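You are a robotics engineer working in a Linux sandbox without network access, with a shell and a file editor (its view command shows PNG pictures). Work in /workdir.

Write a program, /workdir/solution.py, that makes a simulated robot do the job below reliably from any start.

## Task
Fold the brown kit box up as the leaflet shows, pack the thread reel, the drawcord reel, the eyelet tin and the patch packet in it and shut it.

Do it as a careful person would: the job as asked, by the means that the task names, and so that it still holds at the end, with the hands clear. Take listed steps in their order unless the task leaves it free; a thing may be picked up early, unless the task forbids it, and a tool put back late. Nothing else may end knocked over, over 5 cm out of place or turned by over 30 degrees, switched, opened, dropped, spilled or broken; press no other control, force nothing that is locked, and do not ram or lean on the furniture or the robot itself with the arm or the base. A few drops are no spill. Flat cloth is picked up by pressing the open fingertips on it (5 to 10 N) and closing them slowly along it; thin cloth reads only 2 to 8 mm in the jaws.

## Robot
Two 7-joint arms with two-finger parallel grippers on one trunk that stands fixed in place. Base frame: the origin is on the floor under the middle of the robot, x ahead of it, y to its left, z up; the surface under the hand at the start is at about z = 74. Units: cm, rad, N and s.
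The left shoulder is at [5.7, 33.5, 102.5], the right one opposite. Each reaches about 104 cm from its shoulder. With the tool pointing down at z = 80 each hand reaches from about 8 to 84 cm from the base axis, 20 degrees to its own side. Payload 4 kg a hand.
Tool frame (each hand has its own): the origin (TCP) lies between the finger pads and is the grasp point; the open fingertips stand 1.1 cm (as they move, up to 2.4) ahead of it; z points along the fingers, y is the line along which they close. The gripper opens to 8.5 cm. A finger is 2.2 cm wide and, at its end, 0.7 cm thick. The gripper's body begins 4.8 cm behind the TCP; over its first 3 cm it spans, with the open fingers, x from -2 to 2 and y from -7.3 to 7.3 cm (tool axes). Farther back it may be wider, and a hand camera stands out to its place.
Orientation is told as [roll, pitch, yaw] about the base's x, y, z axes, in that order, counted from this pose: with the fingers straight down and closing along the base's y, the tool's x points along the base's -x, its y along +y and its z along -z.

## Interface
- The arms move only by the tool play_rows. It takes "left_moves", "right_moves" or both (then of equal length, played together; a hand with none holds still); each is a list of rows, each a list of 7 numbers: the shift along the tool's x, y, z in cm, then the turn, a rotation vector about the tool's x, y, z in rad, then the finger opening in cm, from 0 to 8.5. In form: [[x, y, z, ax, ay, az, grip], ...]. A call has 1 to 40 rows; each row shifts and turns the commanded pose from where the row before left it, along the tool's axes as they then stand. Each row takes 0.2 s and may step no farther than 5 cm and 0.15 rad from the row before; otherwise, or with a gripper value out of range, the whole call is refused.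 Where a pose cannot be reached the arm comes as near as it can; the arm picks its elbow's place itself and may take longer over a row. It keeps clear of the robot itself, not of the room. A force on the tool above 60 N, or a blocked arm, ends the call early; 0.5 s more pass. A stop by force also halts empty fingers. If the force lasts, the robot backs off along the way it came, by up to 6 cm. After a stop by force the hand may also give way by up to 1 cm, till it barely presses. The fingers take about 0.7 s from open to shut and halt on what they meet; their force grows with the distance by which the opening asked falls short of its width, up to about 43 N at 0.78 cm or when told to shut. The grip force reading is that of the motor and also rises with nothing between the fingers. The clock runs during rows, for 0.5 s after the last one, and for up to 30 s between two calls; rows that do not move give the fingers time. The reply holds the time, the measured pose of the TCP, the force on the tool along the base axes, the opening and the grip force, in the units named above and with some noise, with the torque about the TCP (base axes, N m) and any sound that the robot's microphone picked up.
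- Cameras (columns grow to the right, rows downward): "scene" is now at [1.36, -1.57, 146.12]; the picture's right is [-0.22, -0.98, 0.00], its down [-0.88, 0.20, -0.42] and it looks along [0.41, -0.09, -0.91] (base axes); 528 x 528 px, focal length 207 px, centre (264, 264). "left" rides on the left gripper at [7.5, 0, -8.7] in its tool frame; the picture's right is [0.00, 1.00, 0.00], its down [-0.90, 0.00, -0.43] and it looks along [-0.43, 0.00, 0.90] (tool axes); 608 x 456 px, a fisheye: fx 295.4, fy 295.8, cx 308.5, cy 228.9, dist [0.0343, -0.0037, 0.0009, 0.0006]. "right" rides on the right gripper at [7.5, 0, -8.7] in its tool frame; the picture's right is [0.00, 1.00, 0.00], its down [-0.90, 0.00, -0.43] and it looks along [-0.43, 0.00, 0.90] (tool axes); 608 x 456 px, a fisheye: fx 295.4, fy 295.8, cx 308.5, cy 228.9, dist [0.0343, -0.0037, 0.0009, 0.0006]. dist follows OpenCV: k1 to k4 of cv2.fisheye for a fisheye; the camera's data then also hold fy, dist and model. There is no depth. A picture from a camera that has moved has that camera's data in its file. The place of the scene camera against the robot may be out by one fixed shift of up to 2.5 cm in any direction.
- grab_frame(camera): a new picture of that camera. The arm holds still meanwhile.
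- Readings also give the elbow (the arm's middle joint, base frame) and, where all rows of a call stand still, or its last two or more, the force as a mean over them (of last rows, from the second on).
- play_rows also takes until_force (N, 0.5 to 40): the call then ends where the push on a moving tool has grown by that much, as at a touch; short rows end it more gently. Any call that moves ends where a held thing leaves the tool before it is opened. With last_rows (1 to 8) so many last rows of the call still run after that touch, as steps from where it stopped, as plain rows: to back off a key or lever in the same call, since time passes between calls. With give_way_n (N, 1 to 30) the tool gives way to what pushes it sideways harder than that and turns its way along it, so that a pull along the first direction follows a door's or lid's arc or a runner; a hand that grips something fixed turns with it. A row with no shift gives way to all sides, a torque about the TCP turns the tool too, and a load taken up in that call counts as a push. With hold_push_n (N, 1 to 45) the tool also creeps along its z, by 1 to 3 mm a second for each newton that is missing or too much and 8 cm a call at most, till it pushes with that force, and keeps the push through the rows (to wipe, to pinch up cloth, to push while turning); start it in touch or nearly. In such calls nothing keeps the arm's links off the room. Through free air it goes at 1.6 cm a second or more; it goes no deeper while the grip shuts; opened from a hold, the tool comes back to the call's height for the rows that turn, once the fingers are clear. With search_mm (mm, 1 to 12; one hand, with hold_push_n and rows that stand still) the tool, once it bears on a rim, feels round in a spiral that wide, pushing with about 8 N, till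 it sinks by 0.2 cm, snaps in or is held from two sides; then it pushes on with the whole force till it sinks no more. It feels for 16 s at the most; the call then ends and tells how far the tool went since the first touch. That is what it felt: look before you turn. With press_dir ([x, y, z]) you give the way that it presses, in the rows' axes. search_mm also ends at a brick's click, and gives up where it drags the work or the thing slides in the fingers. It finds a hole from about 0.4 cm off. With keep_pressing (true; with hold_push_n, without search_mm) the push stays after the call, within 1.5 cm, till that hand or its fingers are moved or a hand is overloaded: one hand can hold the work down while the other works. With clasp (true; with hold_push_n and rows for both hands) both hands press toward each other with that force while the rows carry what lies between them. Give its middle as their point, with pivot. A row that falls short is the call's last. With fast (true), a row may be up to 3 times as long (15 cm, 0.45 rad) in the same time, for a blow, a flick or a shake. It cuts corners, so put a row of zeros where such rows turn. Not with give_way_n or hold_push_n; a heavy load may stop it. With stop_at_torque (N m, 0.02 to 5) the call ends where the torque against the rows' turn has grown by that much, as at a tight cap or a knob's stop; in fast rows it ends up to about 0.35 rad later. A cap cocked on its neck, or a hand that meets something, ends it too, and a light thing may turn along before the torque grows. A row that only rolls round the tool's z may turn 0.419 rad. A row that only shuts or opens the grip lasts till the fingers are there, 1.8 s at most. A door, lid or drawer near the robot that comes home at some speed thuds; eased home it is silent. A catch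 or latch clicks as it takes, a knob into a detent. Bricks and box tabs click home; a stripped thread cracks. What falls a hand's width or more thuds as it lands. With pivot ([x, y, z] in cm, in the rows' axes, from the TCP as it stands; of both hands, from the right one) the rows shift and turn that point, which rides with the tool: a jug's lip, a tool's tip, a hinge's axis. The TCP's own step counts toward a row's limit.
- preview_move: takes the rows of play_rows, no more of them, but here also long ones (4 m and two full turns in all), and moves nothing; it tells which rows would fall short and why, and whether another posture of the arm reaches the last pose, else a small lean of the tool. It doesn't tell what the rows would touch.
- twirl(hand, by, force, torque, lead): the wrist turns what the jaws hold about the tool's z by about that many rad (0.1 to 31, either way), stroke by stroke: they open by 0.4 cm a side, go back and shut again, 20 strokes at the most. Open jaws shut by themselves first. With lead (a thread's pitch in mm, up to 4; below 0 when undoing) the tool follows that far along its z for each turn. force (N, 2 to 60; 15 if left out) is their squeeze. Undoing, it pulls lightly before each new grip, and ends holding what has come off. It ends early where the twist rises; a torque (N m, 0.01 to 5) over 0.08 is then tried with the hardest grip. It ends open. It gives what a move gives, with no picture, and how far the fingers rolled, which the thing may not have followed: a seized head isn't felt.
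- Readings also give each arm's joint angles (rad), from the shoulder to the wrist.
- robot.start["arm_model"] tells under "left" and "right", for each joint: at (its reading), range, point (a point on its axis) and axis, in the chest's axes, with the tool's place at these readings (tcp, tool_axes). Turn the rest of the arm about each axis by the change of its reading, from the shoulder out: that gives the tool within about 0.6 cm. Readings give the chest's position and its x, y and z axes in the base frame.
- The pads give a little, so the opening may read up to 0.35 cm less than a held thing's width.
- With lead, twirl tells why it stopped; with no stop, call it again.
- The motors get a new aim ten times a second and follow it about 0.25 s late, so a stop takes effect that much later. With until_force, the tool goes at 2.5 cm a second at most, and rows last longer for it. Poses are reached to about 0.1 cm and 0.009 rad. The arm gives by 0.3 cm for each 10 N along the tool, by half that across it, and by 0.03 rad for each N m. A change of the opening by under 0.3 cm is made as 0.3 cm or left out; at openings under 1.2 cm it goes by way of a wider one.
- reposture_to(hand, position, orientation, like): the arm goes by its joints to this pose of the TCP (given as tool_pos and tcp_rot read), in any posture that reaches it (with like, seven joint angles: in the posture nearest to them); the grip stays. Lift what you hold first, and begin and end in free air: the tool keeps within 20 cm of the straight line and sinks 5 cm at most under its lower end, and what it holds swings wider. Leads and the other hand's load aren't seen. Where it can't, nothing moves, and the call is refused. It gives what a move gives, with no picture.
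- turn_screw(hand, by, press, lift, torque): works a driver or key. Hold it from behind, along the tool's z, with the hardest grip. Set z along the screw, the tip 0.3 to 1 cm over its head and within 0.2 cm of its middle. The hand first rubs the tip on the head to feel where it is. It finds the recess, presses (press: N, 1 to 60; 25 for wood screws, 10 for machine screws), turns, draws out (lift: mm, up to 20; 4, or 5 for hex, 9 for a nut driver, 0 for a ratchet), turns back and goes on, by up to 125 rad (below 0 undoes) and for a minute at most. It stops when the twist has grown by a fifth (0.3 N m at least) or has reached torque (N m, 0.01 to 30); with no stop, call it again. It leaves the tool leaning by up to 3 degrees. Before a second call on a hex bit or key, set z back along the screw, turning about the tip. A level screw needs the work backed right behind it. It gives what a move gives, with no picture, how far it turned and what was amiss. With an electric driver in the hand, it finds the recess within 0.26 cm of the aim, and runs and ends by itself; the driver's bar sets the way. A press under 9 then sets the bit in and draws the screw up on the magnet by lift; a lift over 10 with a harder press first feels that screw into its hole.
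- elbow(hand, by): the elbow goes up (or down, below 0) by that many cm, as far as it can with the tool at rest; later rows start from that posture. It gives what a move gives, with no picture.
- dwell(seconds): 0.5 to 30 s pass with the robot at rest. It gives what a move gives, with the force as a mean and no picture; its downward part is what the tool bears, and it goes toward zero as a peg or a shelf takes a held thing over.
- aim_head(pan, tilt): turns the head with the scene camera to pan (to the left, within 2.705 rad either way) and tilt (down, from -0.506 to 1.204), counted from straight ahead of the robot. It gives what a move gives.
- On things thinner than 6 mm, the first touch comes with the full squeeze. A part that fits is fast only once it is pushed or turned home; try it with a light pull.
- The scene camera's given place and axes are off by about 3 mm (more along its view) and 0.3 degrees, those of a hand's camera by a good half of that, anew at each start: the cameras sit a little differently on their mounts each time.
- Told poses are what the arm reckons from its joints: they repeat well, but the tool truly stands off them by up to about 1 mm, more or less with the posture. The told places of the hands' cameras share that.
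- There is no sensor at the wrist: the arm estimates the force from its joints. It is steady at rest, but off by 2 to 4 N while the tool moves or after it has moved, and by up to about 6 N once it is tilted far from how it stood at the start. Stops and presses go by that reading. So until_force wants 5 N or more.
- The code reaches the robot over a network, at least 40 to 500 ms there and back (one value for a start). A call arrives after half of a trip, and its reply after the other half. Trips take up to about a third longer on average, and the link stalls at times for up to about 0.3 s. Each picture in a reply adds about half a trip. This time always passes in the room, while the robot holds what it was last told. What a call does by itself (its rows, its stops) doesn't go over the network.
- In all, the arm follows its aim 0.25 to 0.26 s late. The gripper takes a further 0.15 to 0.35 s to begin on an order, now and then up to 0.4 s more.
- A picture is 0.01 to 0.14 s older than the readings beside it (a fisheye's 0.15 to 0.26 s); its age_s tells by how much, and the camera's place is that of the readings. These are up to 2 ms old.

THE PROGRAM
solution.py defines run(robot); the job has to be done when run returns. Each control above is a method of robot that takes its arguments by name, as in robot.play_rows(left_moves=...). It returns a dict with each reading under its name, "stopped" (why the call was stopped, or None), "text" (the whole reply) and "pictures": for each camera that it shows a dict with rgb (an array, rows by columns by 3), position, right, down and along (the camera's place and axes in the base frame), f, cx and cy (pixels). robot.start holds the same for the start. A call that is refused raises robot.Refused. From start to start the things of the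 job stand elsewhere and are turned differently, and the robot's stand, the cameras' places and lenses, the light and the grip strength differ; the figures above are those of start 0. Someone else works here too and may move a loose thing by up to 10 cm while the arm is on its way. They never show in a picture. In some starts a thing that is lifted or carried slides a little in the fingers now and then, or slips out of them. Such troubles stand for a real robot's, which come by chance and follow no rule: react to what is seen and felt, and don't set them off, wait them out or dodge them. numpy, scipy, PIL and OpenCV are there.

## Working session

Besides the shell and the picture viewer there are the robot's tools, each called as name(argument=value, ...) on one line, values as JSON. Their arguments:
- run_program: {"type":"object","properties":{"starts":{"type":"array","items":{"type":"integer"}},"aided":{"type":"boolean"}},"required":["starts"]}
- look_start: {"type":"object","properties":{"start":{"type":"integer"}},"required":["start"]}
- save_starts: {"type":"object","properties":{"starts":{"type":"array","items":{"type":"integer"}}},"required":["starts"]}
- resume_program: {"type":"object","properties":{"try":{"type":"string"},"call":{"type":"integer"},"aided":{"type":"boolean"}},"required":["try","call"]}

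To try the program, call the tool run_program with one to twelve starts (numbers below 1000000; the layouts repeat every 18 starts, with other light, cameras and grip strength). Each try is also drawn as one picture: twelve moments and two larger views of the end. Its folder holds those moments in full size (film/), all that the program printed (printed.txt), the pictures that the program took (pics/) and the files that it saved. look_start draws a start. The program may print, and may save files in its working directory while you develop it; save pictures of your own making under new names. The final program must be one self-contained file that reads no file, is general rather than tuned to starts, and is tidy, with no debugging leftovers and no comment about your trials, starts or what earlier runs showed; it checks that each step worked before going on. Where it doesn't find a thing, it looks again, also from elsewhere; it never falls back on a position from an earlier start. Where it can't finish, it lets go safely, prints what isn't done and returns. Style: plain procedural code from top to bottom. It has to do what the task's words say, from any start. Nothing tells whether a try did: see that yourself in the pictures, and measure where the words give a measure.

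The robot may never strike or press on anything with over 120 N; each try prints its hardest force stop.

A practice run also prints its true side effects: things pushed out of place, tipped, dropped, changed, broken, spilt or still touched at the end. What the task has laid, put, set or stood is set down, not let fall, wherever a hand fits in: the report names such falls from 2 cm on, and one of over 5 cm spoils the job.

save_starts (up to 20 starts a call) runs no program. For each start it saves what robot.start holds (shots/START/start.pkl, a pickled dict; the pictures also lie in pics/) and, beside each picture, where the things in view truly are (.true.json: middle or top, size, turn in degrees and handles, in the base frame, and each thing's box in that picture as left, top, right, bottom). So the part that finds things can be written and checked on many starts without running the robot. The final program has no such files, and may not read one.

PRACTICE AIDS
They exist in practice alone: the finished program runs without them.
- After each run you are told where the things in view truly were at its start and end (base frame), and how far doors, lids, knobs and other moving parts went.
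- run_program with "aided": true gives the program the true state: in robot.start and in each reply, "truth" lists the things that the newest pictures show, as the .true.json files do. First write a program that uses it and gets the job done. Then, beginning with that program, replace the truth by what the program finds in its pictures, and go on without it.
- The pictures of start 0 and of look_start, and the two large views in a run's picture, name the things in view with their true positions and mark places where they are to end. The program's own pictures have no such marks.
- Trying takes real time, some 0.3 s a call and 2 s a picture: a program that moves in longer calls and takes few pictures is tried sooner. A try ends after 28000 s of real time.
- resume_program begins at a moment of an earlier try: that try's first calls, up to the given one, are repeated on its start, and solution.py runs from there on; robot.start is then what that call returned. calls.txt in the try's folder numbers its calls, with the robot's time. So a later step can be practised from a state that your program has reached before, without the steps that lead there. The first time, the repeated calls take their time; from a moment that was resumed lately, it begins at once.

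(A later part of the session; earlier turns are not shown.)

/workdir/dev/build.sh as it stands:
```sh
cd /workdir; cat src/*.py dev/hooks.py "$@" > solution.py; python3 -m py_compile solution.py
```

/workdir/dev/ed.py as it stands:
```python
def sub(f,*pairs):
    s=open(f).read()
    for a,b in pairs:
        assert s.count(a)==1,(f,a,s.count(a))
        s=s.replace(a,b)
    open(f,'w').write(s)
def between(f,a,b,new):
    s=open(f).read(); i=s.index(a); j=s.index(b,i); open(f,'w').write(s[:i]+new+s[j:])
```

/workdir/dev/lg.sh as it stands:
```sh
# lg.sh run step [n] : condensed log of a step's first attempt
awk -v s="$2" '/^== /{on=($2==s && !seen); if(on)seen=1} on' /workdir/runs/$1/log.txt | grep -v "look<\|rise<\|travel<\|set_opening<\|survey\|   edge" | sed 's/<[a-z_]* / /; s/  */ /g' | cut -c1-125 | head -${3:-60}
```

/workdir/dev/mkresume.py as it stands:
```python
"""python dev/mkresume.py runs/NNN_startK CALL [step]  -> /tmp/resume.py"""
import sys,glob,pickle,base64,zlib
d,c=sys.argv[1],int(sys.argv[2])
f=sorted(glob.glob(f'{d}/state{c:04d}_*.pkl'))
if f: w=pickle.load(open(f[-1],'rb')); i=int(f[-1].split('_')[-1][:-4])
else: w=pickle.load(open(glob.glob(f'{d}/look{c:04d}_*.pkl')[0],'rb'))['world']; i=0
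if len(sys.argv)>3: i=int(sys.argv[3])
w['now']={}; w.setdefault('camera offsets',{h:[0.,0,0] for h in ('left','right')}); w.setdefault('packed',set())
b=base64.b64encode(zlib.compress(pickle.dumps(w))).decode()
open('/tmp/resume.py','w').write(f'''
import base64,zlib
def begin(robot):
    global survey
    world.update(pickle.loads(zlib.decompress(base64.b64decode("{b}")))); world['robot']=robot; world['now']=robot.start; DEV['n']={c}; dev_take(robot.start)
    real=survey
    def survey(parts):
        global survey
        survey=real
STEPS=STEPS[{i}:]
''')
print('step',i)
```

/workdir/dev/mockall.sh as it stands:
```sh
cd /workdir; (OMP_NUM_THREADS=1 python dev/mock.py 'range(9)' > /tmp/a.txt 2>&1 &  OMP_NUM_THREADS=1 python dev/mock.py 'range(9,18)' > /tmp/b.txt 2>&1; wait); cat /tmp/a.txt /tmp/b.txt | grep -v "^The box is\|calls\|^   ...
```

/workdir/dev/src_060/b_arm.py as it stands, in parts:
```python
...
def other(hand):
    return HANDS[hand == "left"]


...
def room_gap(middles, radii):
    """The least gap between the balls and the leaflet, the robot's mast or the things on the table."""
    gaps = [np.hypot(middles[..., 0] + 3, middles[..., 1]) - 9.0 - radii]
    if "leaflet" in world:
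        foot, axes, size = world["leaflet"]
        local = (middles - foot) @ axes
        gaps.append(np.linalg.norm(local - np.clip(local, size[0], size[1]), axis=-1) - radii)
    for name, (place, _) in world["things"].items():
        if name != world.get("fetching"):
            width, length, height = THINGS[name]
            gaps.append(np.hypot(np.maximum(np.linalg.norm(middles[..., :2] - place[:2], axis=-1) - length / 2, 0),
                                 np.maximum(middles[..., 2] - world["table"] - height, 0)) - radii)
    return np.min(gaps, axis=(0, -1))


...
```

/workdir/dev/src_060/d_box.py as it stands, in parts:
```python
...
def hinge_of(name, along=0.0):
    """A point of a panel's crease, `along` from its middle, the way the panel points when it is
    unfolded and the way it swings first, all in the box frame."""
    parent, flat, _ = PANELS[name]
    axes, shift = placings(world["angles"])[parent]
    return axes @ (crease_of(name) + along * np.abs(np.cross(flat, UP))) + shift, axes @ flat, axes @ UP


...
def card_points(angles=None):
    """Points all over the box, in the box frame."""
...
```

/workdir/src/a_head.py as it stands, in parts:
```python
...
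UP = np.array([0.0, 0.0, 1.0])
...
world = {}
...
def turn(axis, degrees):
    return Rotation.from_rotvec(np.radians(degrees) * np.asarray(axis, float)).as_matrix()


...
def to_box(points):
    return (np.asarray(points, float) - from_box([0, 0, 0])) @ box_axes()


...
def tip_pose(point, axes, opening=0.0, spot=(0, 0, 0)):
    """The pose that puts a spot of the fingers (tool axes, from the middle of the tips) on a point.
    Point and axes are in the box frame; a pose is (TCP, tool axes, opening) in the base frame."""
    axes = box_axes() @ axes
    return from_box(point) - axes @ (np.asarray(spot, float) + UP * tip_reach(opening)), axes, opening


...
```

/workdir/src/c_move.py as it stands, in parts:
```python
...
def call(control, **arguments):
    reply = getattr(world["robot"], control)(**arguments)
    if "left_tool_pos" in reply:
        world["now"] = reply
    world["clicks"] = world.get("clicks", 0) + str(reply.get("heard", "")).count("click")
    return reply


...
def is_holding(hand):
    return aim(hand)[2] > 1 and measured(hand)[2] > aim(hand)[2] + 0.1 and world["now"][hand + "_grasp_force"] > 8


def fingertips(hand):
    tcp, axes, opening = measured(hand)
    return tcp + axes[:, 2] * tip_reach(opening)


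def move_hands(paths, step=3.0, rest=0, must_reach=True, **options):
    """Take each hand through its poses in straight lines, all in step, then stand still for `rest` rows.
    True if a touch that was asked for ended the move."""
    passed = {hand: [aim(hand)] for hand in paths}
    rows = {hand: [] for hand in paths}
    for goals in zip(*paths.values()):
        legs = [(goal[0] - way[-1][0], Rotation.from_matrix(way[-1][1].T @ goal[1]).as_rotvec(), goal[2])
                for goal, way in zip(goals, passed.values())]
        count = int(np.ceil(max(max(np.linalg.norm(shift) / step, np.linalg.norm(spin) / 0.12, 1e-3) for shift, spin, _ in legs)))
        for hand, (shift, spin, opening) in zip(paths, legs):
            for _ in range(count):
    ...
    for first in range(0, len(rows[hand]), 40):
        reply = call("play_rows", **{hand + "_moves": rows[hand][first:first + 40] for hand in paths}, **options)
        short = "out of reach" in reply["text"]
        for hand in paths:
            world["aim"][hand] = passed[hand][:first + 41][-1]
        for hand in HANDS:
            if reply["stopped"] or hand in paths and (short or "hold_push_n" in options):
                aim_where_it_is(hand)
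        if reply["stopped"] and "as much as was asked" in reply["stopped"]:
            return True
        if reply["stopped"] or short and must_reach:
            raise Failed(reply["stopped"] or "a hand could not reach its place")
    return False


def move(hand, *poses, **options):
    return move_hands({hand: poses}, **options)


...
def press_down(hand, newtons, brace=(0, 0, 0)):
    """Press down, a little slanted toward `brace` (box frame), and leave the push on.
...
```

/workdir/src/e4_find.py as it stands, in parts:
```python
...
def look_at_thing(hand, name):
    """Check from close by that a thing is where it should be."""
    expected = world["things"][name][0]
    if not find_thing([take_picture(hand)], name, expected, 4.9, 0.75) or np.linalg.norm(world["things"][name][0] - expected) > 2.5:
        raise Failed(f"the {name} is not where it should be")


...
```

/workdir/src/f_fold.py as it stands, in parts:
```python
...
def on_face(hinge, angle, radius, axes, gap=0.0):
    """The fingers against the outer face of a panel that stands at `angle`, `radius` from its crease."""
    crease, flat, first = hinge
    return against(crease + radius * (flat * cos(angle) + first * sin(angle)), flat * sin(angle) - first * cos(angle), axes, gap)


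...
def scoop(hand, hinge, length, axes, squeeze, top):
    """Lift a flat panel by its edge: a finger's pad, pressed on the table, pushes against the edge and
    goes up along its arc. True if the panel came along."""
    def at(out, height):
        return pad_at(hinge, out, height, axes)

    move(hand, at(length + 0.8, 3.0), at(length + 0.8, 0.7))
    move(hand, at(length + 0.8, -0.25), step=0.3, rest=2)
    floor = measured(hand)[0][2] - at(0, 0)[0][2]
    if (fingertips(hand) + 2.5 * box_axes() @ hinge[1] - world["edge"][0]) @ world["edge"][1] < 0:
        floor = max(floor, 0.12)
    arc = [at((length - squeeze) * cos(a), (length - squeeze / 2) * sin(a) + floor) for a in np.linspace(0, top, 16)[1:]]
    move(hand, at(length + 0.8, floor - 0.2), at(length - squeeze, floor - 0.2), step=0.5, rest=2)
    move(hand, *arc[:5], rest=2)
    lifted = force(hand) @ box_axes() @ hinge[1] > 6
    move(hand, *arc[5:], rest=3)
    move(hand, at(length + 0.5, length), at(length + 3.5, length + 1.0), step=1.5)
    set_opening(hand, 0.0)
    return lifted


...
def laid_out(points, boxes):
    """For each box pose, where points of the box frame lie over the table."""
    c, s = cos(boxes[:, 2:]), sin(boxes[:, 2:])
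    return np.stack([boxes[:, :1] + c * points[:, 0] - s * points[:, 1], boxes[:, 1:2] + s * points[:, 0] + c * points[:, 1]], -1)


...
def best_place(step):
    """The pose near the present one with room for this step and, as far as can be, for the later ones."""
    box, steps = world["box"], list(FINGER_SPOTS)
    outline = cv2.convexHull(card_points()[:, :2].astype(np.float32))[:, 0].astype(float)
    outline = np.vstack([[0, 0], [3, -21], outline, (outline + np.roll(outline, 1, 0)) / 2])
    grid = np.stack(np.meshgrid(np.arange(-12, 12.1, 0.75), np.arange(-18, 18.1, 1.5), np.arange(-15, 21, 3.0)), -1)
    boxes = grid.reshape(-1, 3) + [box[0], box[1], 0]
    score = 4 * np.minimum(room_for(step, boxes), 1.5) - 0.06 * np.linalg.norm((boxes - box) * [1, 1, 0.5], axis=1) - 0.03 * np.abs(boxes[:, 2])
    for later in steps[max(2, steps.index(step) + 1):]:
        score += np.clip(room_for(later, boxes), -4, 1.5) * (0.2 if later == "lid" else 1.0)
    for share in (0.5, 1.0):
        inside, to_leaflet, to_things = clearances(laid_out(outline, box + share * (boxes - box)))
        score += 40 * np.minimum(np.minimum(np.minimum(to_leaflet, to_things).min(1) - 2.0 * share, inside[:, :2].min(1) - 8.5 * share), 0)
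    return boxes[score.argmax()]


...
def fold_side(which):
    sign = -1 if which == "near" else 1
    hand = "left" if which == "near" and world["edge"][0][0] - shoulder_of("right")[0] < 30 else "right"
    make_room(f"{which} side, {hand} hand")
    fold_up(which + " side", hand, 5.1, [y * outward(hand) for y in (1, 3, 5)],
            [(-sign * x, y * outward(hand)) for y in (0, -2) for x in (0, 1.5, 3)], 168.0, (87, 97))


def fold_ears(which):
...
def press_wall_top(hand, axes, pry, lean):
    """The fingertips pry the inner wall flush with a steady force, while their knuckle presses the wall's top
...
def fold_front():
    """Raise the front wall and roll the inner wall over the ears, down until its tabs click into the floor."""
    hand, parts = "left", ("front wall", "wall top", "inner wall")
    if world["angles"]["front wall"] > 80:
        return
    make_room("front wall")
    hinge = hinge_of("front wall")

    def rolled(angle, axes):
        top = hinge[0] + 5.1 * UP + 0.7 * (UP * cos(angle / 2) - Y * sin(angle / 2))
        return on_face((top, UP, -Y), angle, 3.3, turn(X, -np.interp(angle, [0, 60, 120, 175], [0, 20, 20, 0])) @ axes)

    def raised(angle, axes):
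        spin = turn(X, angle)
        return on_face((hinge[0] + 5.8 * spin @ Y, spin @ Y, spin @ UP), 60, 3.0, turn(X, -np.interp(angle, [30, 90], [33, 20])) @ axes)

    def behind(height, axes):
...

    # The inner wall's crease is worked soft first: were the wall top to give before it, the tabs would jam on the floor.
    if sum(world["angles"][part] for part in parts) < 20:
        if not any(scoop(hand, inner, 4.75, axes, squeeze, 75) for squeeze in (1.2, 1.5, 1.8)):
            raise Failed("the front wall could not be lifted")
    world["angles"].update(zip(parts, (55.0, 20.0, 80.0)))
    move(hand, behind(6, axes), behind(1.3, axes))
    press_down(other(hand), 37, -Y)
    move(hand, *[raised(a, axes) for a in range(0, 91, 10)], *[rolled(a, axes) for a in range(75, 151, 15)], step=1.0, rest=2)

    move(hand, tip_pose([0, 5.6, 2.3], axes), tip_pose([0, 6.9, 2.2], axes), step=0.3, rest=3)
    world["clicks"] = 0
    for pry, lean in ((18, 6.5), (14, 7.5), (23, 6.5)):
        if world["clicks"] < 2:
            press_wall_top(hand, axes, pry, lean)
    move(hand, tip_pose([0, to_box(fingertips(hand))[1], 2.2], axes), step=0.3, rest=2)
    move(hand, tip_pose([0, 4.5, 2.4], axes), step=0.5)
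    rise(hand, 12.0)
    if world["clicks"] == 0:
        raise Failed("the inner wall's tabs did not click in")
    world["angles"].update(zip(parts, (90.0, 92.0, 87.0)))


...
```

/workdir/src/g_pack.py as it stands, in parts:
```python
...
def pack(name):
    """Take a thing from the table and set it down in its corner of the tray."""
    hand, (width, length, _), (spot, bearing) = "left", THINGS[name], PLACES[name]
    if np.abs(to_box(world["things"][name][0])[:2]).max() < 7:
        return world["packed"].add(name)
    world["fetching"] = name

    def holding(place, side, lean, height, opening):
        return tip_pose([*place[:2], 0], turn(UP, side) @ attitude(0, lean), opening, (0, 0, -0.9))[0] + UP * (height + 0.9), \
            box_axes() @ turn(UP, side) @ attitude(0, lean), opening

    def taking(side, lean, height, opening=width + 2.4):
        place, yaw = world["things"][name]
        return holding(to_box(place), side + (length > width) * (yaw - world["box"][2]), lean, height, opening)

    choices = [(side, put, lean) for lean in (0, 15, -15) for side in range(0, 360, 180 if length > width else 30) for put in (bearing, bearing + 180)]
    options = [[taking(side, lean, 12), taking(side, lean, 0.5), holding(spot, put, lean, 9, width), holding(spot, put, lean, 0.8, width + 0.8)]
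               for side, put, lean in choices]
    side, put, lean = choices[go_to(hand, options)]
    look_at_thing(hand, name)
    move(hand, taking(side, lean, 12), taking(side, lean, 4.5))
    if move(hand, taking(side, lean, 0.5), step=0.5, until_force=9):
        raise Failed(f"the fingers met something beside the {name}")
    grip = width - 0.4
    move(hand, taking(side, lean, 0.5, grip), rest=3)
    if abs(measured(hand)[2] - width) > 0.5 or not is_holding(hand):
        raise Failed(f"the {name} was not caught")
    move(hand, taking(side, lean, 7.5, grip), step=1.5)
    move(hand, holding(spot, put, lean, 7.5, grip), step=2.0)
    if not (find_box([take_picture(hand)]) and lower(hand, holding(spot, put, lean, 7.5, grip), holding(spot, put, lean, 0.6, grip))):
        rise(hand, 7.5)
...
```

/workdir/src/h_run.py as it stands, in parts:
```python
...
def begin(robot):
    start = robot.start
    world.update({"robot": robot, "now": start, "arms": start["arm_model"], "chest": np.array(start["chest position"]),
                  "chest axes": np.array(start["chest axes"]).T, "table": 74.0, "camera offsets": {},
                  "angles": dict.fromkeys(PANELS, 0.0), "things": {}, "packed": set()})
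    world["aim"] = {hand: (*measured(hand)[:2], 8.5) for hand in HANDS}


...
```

```bash
cd /workdir && python - <<'E'
exec(open('dev/ed.py').read())
sub('src/c_move.py',('''    True if a touch that was asked for ended the move."""''','''    True if the move was ended by a touch that was asked for, or by the card's edge leaving a finger."""'''),
('''        if reply["stopped"] and "as much as was asked" in reply["stopped"]:
''','''        if "as much as was asked" in str(reply["stopped"]) or "left the tool" in str(reply["stopped"]) and not world["fetching"]:
'''))
sub('src/h_run.py',('"things": {}, "packed": set()})','"things": {}, "packed": set(), "fetching": None, "clicks": 0})'))
sub('src/c_move.py',('world["clicks"] = world.get("clicks", 0) + str(','world["clicks"] += str('))
sub('src/b_arm.py',('world.get("fetching")','world["fetching"]'))
sub('src/g_pack.py',('''    look_at_thing(hand, name)
    world["packed"].add(name)
''','''    look_at_thing(hand, name)
    world["packed"].add(name)
    world["fetching"] = None
'''))
sub('src/f_fold.py',('floor = max(floor, 0.12)','floor = max(floor, 0.26)'),
('''    outline = cv2.convexHull(card_points()[:, :2].astype(np.float32))[:, 0].astype(float)
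    outline = np.vstack([[0, 0], [3, -21], outline, (outline + np.roll(outline, 1, 0)) / 2])
''','''    covered = np.vstack([[0, 0], [3, -21], card_points()[::2, :2]])
'''),
('for share in (0.5, 1.0):','for share in (0.35, 0.7, 1.0):'),('laid_out(outline, box','laid_out(covered, box'),
('''168.0, (87, 97))
''','''168.0, (87, 97))
    world["angles"].update({which + " front ear": -30.0, which + " back ear": -30.0})
'''),
('''    def raised(angle, axes):
        spin = turn(X, angle)
        return on_face((hinge[0] + 5.8 * spin @ Y, spin @ Y, spin @ UP), 60, 3.0, turn(''','''    def raised(angle, axes):
        spin = turn(X, angle)
        return on_face((hinge[0] + 5.8 * spin @ Y, spin @ Y, spin @ UP), bend, 3.8 - bend / 75, turn('''),
('''    hinge = hinge_of("front wall")

''','''    hinge, bend = hinge_of("front wall"), 90 if world["angles"]["inner wall"] > 45 else 60

'''),
('for a in range(75, 151, 15)]','for a in range(bend + 15, 151, 15)]'))
between('src/f_fold.py','    move(hand, tip_pose([0, 5.6, 2.3], axes)','    move(hand, tip_pose([0, to_box(fingertips(hand))[1], 2.2]','''    world["clicks"] = 0
    for attempt, (pry, lean) in enumerate(((18, 6.5), (15, 7.5), (22, 6.5), (18, 7.5))):
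        try:
            if world["clicks"] < 2:
                press_down(other(hand), 37, -Y)
                if attempt == 0:
                    move(hand, tip_pose([0, 5.6, 2.3], axes), tip_pose([0, 6.3, 2.2], axes), step=0.3, rest=3)
                press_wall_top(hand, axes, pry, lean)
        except Failed as trouble:
            print(f"Pressing the inner wall home: {trouble}")
''')
s=open('dev/mkresume.py').read().replace("w.setdefault('packed',set())","w.setdefault('packed',set()); w.setdefault('fetching',None); w.setdefault('clicks',0)"); open('dev/mkresume.py','w').write(s)
E
sh dev/mockall.sh; ls runs/062_start3/state*; python dev/mkresume.py runs/062_start3 $(ls runs/062_start3/state*_4.pkl | sed -n 2p | sed 's/.*state0*\([0-9]*\)_.*/\1/'); grep -n "slide" /tmp/a.txt | sed -n 6,14p; sh dev/build.sh /tmp/resume.py
```

```text
1      ! sweep -0.0 travel<park<make_way
runs/062_start3/state0022_0.pkl
runs/062_start3/state0062_1.pkl
runs/062_start3/state0085_2.pkl
runs/062_start3/state0107_3.pkl
runs/062_start3/state0134_4.pkl
runs/062_start3/state0168_4.pkl
runs/062_start3/state0245_4.pkl
runs/062_start3/state0321_4.pkl
step 4
17:     slide [ 40.9 -22.4   0. ] -> [ 45.4 -17.9   0. ] [6.9, 1.6, 0.4, 0.6, 4.4, 1.6, 1.7]
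21:     slide [ 63.2 -22.8  11. ] -> [ 58.7 -12.3   6. ] [1.7, 1.5, -0.5, 1.5, 6.6, -1.1, -1.8]
22:     slide [ 58.7 -12.3   6. ] -> [ 58.7 -10.8  18. ] [1.7, 0.3, -1.5, 1.6, 4.8, 0.2, -2.4]
23:     slide [ 58.7 -10.8  18. ] -> [58.7 -9.3 -3. ] [1.7, 1.8, -0.6, 0.7, 7.3, -1.1, 1.8]
27:     slide [ 41.9 -15.2  -7. ] -> [ 38.1 -21.2   9. ] [2.4, -4.0, 1.8, 7.6, 1.7, 4.4, 1.1]
31:     slide [ 39.3 -22.1   0. ] -> [ 45.3 -17.6   0. ] [7.2, 1.6, -2.5, -2.5, -1.9, 3.0, 1.5]
38:     slide [ 51.9 -11.1 -33. ] -> [ 51.9 -11.1  -9. ] [7.7, 6.8, -0.1, 1.9, 3.0, 2.1, 2.1]
```

resume_program(try="062_start3", call=168, aided=true)

```text
start 3: the program ran to its end; ended at 991 s after 221 calls; force stops 1, the hardest at 60 N; side effects: none; picture: runs/065_start3/film.png
truly, at the start (base frame, cm): brown kit box middle [37.9, -28.4, 74.1], turned 171.0 degrees; thread reel middle [39.5, 9.8, 75.6], turned 71.0 degrees; brown kit box inside top [37.9, -28.5, 74.3], turned 171.0 degrees; drawcord reel middle [42.1, 17.0, 75.2], turned 73.0 degrees; eyelet tin middle [35.1, 16.5, 75.0], turned -100.0 degrees; patch packet middle [46.6, 8.4, 75.1], turned -51.0 degrees; red long-sleeved top middle [64.1, 34.3, 76.4], its own corners (two of the hem, then the upper outer ends) [[65.4, 43.9, 74.5], [72.9, 25.7, 74.3], [66.5, 30.0, 74.8], [58.6, 33.8, 74.3]], the middle of its top edge [70.7, 36.7, 74.1], 20% lying open; brown kit box left side middle [48.0, -29.9, 74.1], turned to -0.0 degrees (shut 90.0, open 0.0); brown kit box left front ear middle [49.6, -19.3, 74.1], turned to -0.0 degrees (shut 90.0, open 0.0); brown kit box front wall middle [39.5, -17.8, 74.1], turned to -0.0 degrees (shut 90.0, open 0.0); brown kit box left back ear middle [46.3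, -40.5, 74.1], turned to 0.0 degrees (shut 90.0, open 0.0); brown kit box wall top middle [40.0, -14.9, 74.1], turned to -0.0 degrees (shut 90.0, open 0.0); brown kit box back wall middle [36.2, -39.0, 74.1], turned to -0.0 degrees (shut 90.0, open 0.0); brown kit box inner wall middle [40.4, -12.1, 74.1], turned to 0.0 degrees (shut 90.0, open 0.0); leaflet middle [72.0, -15.2, 87.3], turned -80.0 degrees; brown kit box right side middle [27.8, -26.8, 74.1], turned to -0.0 degrees (shut 90.0, open 0.0)
truly, at the end (base frame, cm): brown kit box middle [45.5, -18.5, 74.1], turned 180.0 degrees; thread reel middle [39.5, 9.8, 75.6], turned 71.0 degrees; brown kit box inside top [45.5, -18.7, 74.3], turned 180.0 degrees; drawcord reel middle [42.1, 17.0, 75.2], turned 73.0 degrees; eyelet tin middle [35.1, 16.5, 75.0], turned -100.0 degrees; patch packet middle [46.7, 8.2, 75.1], turned -50.0 degrees; brown kit box lid flap middle [45.5, -41.3, 89.5], turned to 69.3 degrees (shut 90.0, open 0.0); brown kit box right lid wing middle [38.4, -35.3, 84.2], turned to 92.4 degrees (shut 90.0, open 0.0); brown kit box wall top middle [45.5, -10.7, 79.2], turned to 91.0 degrees (shut 90.0, open 0.0); brown kit box lid middle [45.5, -36.3, 82.5], turned to 0.2 degrees (shut 90.0, open 0.0); brown kit box left lid wing middle [52.6, -35.3, 84.2], turned to 90.7 degrees (shut 90.0, open 0.0); brown kit box front wall middle [45.5, -10.4, 76.7], turned to 89.5 degrees (shut 90.0, open 0.0); brown kit box left front ear middle [50.2, -10.7, 76.7], turned to 89.6 degrees (shut 90.0, open 0.0); brown kit box inner wall middle [45.5, -11.1, 76.7], turned to 88.2 degrees (shut 90.0, open 0.0); brown kit box left side middle [53.1, -18.6, 76.7], turned to 90.5 degrees (shut 90.0, open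 0.0); brown kit box right back ear middle [40.7, -26.3, 76.7], turned to 90.4 degrees (shut 90.0, open 0.0)
truly, parts that move: brown kit box left side turns from 90 (shut) to 0 (open) degrees: -0 at the start, -0 to 90.9 on the way, 90.5 at the end; brown kit box left front ear turns from 90 (shut) to 0 (open) degrees: -0 at the start, -0 to 90.2 on the way, 89.6 at the end; brown kit box front wall turns from 90 (shut) to 0 (open) degrees: -0 at the start, -0 to 90.7 on the way, 89.5 at the end; brown kit box left back ear turns from 90 (shut) to 0 (open) degrees: 0 at the start, 0 to 110.1 on the way, 86.9 at the end; brown kit box wall top turns from 90 (shut) to 0 (open) degrees: -0 at the start, -0 to 95 on the way, 91 at the end; brown kit box back wall turns from 90 (shut) to 0 (open) degrees: -0 at the start, -0 to 91.2 on the way, 41 at the end; brown kit box inner wall turns from 90 (shut) to 0 (open) degrees: 0 at the start, 0 to 131.3 on the way, 88.2 at the end; brown kit box right side turns from 90 (shut) to 0 (open) degrees: -0 at the start, -0 to 90.9 on the way, 90.6 at the end
Trying to pack the patch packet: the patch packet was not caught
Trying to pack the patch packet: the patch packet was not caught
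Trying to pack the patch packet: the patch packet was not caught
Trying to pack the patch packet: the patch packet was not caught
Not done: pack the patch packet; pack the thread reel; pack the drawcord reel; pack the eyelet tin; shut the lid
```

```bash
cd /workdir && sh dev/lg.sh 065_start3 0 30 | grep -v "take_places\|margin" | tail -22;  sh dev/lg.sh 065_start3 10 16; grep "OFF" runs/065_start3/log.txt | sed 's/  */ /g' | cut -c1-120 | tail
```

```text
== 10 pack the patch packet t=849 call 323
#326 look_at_thing left
 thing patch packet s1.70 [46.74 8.54] err[0.14 0.14]
#327 pack l[ 0.9 26.9 4.5] F[-1 -1 1] w5.81 g0
#328 pack l[ 0.9 26.9 0.5] F[-1 -1 1] w5.81 g0
#329 pack l[ 1. 26.9 0.5] F[-1 0 1] w3.37 g7
 FAILED the patch packet was not caught
 box [ 45.76 -18.49 -0.45] q0.42 err[ 0.22 0.06 -0.3 ]
 thing patch packet s1.53 [46.48 8.04] err[-0.12 -0.36]
 thing thread reel s1.77 [39.64 9.84] err[0.14 0.04]
 thing drawcord reel s1.79 [42.28 17.04] err[0.18 0.04]
 thing eyelet tin s1.10 [35.44 16.56] err[0.34 0.06]
 box [ 40.8 -22.44 -1.8 ] q0.28 err[-0.08 0.09 -0.02] OFF {'WT': (25, 3)}
 box [ 41.08 -22.29 -1.15] q0.26 err[0.14 0.19 0.53] OFF {'WT': (25, 3)}
```

```bash
cd /workdir && grep "w3\.[0-9]* g" runs/065_start3/log.txt | cut -c1-90; grep -h "scoop.* g[0-9]" runs/065_start3/log.txt | head -4 | cut -c1-90; sed -i 's/measured(hand)\[2\] > aim(hand)\[2\] + 0.1 and world\["now"\]\[hand + "_grasp_force"\] > 8/measured(hand)[2] > aim(hand)[2] + 0.12 and world["now"][hand + "_grasp_force"] > 3/' src/c_move.py; python dev/mkresume.py runs/065_start3 323 10; sh dev/build.sh /tmp/resume.py; tail -2 runs/065_start3/calls.txt; head -2 runs/065_start3/calls.txt
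```

```text
#329 pack<g l[ 1.  26.9  0.5] F[-1  0  1] w3.37 g7
#348 pack<g l[ 0.7 26.8  0.6] F[ 0 -1  0] w3.37 g6
#367 pack<g l[ 0.7 26.8  0.6] F[-1 -1  0] w3.37 g7
#386 pack<g l[ 0.8 26.7  0.5] F[ 0 -1 -1] w3.40 g7
#255 scoop<fold_up r[ -9.7 -22.9   0.9] F[-2  0 -2] w5.00 g0
#256 scoop<fold_up r[ -9.9 -23.    0.2] F[-3  0  9] w5.17 g2
#257 scoop<fold_up r[ -8.7 -22.9   0.2] F[-18   0  16] w5.44 g10
#258 scoop<fold_up r[ -8.5 -23.    1.1] F[-15  -3  -1] w5.30 g7 Nw=12
step 10
388 989.0 s play_rows
389 990.6 s play_rows
1 2.0 s play_rows
2 11.4 s reposture_to
```

resume_program(try="065_start3", call=323, aided=true)

```text
start 3: the program ran to its end; ended at 1013 s after 84 calls; force stops 0; side effects: none; picture: runs/066_start3/film.png
truly, at the start (base frame, cm): brown kit box middle [37.9, -28.4, 74.1], turned 171.0 degrees; thread reel middle [39.5, 9.8, 75.6], turned 71.0 degrees; brown kit box inside top [37.9, -28.5, 74.3], turned 171.0 degrees; drawcord reel middle [42.1, 17.0, 75.2], turned 73.0 degrees; eyelet tin middle [35.1, 16.5, 75.0], turned -100.0 degrees; patch packet middle [46.6, 8.4, 75.1], turned -51.0 degrees; red long-sleeved top middle [64.1, 34.3, 76.4], its own corners (two of the hem, then the upper outer ends) [[65.4, 43.9, 74.5], [72.9, 25.7, 74.3], [66.5, 30.0, 74.8], [58.6, 33.8, 74.3]], the middle of its top edge [70.7, 36.7, 74.1], 20% lying open; brown kit box left side middle [48.0, -29.9, 74.1], turned to -0.0 degrees (shut 90.0, open 0.0); brown kit box left front ear middle [49.6, -19.3, 74.1], turned to -0.0 degrees (shut 90.0, open 0.0); brown kit box front wall middle [39.5, -17.8, 74.1], turned to -0.0 degrees (shut 90.0, open 0.0); brown kit box left back ear middle [46.3, -40.5, 74.1], turned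 to 0.0 degrees (shut 90.0, open 0.0); brown kit box wall top middle [40.0, -14.9, 74.1], turned to -0.0 degrees (shut 90.0, open 0.0); brown kit box back wall middle [36.2, -39.0, 74.1], turned to -0.0 degrees (shut 90.0, open 0.0); brown kit box inner wall middle [40.4, -12.1, 74.1], turned to 0.0 degrees (shut 90.0, open 0.0); leaflet middle [72.0, -15.2, 87.3], turned -80.0 degrees; brown kit box right side middle [27.8, -26.8, 74.1], turned to -0.0 degrees (shut 90.0, open 0.0)
truly, at the end (base frame, cm): brown kit box middle [45.5, -18.1, 74.1], turned -180.0 degrees; brown kit box inside top [45.5, -18.3, 74.3], turned -180.0 degrees; brown kit box lid middle [45.5, -18.9, 79.2], turned to 92.5 degrees (shut 90.0, open 0.0); brown kit box wall top middle [45.5, -10.3, 79.2], turned to 91.0 degrees (shut 90.0, open 0.0); brown kit box lid flap middle [45.5, -11.1, 77.1], turned to 87.2 degrees (shut 90.0, open 0.0); brown kit box inner wall middle [45.5, -10.7, 76.7], turned to 88.2 degrees (shut 90.0, open 0.0); brown kit box front wall middle [45.5, -10.0, 76.7], turned to 89.5 degrees (shut 90.0, open 0.0); brown kit box right lid wing middle [38.4, -18.6, 77.3], turned to 92.4 degrees (shut 90.0, open 0.0); brown kit box left lid wing middle [52.7, -18.5, 77.3], turned to 90.7 degrees (shut 90.0, open 0.0); brown kit box left front ear middle [50.2, -10.3, 76.7], turned to 89.6 degrees (shut 90.0, open 0.0); brown kit box right side middle [37.9, -18.2, 76.7], turned to 90.6 degrees (shut 90.0, open 0.0); brown kit box left side middle [53.2, -18.1, 76.7], turned to 90.3 degrees (shut 90.0, open 0.0); brown kit box back wall middle [45.6, -26.4, 76.7], turned to 87.5 degrees (shut 90.0, open 0.0); brown kit box left back ear middle [50.3, -26.0, 76.7],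 turned to 89.5 degrees (shut 90.0, open 0.0); leaflet middle [72.0, -15.2, 87.3], turned -80.0 degrees
truly, parts that move: brown kit box left side turns from 90 (shut) to 0 (open) degrees: -0 at the start, -0 to 90.9 on the way, 90.3 at the end; brown kit box left front ear turns from 90 (shut) to 0 (open) degrees: -0 at the start, -0 to 90.2 on the way, 89.6 at the end; brown kit box front wall turns from 90 (shut) to 0 (open) degrees: -0 at the start, -0 to 90.7 on the way, 89.5 at the end; brown kit box left back ear turns from 90 (shut) to 0 (open) degrees: 0 at the start, 0 to 110.1 on the way, 89.5 at the end; brown kit box wall top turns from 90 (shut) to 0 (open) degrees: -0 at the start, -0 to 91 on the way, 91 at the end; brown kit box back wall turns from 90 (shut) to 0 (open) degrees: -0 at the start, -0 to 91.2 on the way, 87.5 at the end; brown kit box inner wall turns from 90 (shut) to 0 (open) degrees: 0 at the start, 0 to 130.4 on the way, 88.2 at the end; brown kit box right side turns from 90 (shut) to 0 (open) degrees: -0 at the start, -0 to 90.9 on the way, 90.6 at the end
The box is folded, packed and shut.
```

```bash
cd /workdir && cp -r src old/src_066; grep "^==\|   thing\|   box\|w[2-4]\.[0-9]* g[1-9]" runs/066_start3/log.txt | sed 's/  */ /g; s/<[a-z_]* / /' | cut -c1-110 | awk '!/ g[1-9]/ || /touch|0.[56]\] F/' | head -40
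```

```text
== 10 pack the patch packet t=850 call 323
 thing patch packet s1.65 [46.74 8.54] err[0.14 0.14]
#329 pack l[ 0.9 26.9 0.6] F[ 0 -1 0] w3.37 g7
 box [ 45.52 -18.49 0.05] q0.29 err[0.01 0.04 0.11]
#334 lower l[-3. -3.4 0.9] F[0 0 2] w3.37 g6 patch=[ 42.5 -21.9 75.4 0. ] touch
 thing patch packet s1.59 [ 42.65 -21.79] err[0.15 0.11]
== 11 pack the thread reel t=877 call 337
 thing thread reel s1.85 [39.54 9.74] err[ 0.04 -0.06]
#343 pack l[-5.9 28.2 0.6] F[-1 0 0] w2.99 g20
 box [ 45.6 -18.52 -0.1 ] q0.19 err[0.09 0.01 0.07]
 thing thread reel s1.98 [ 48.7 -21.89] err[-0. 0.01]
== 12 pack the drawcord reel t=902 call 351
 thing drawcord reel s1.24 [42.18 17.06] err[0.08 0.06]
 box [ 45.91 -18.49 -0.3 ] q0.15 err[ 0.37 0.04 -0.03]
#362 lower l[2.9 2.2 1.3] F[-1 0 1] w4.35 g7 drawcord=[ 48.9 -16.2 75.9 0. ] touch
 thing drawcord reel s1.92 [ 48.96 -15.98] err[0.06 0.02]
== 13 pack the eyelet tin t=928 call 365
 thing eyelet tin s0.91 [35.22 16.58] err[0.12 0.08]
#371 pack l[-10.8 35. 0.6] F[ 0 -1 -1] w3.88 g20
 box [ 45.77 -18.49 -0.15] q0.40 err[0.05 0.09 0.46]
 thing eyelet tin s1.92 [ 42.58 -15.74] err[-0.02 0.06]
== 14 shut the lid t=954 call 379
 box [ 45.82 -18.55 -0.3 ] q0.27 err[0.1 0.04 0.32]
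 box [ 45.45 -18.32 0.15] q0.23 err[-0.26 -0. 0.2 ]
 box [ 45.67 -18.06 0.5 ] q0.32 Lid=93 BW=88 err[0.12 0.09 0.23]
```

```bash
cd /workdir && sh dev/build.sh
```

```text
(no output)
```

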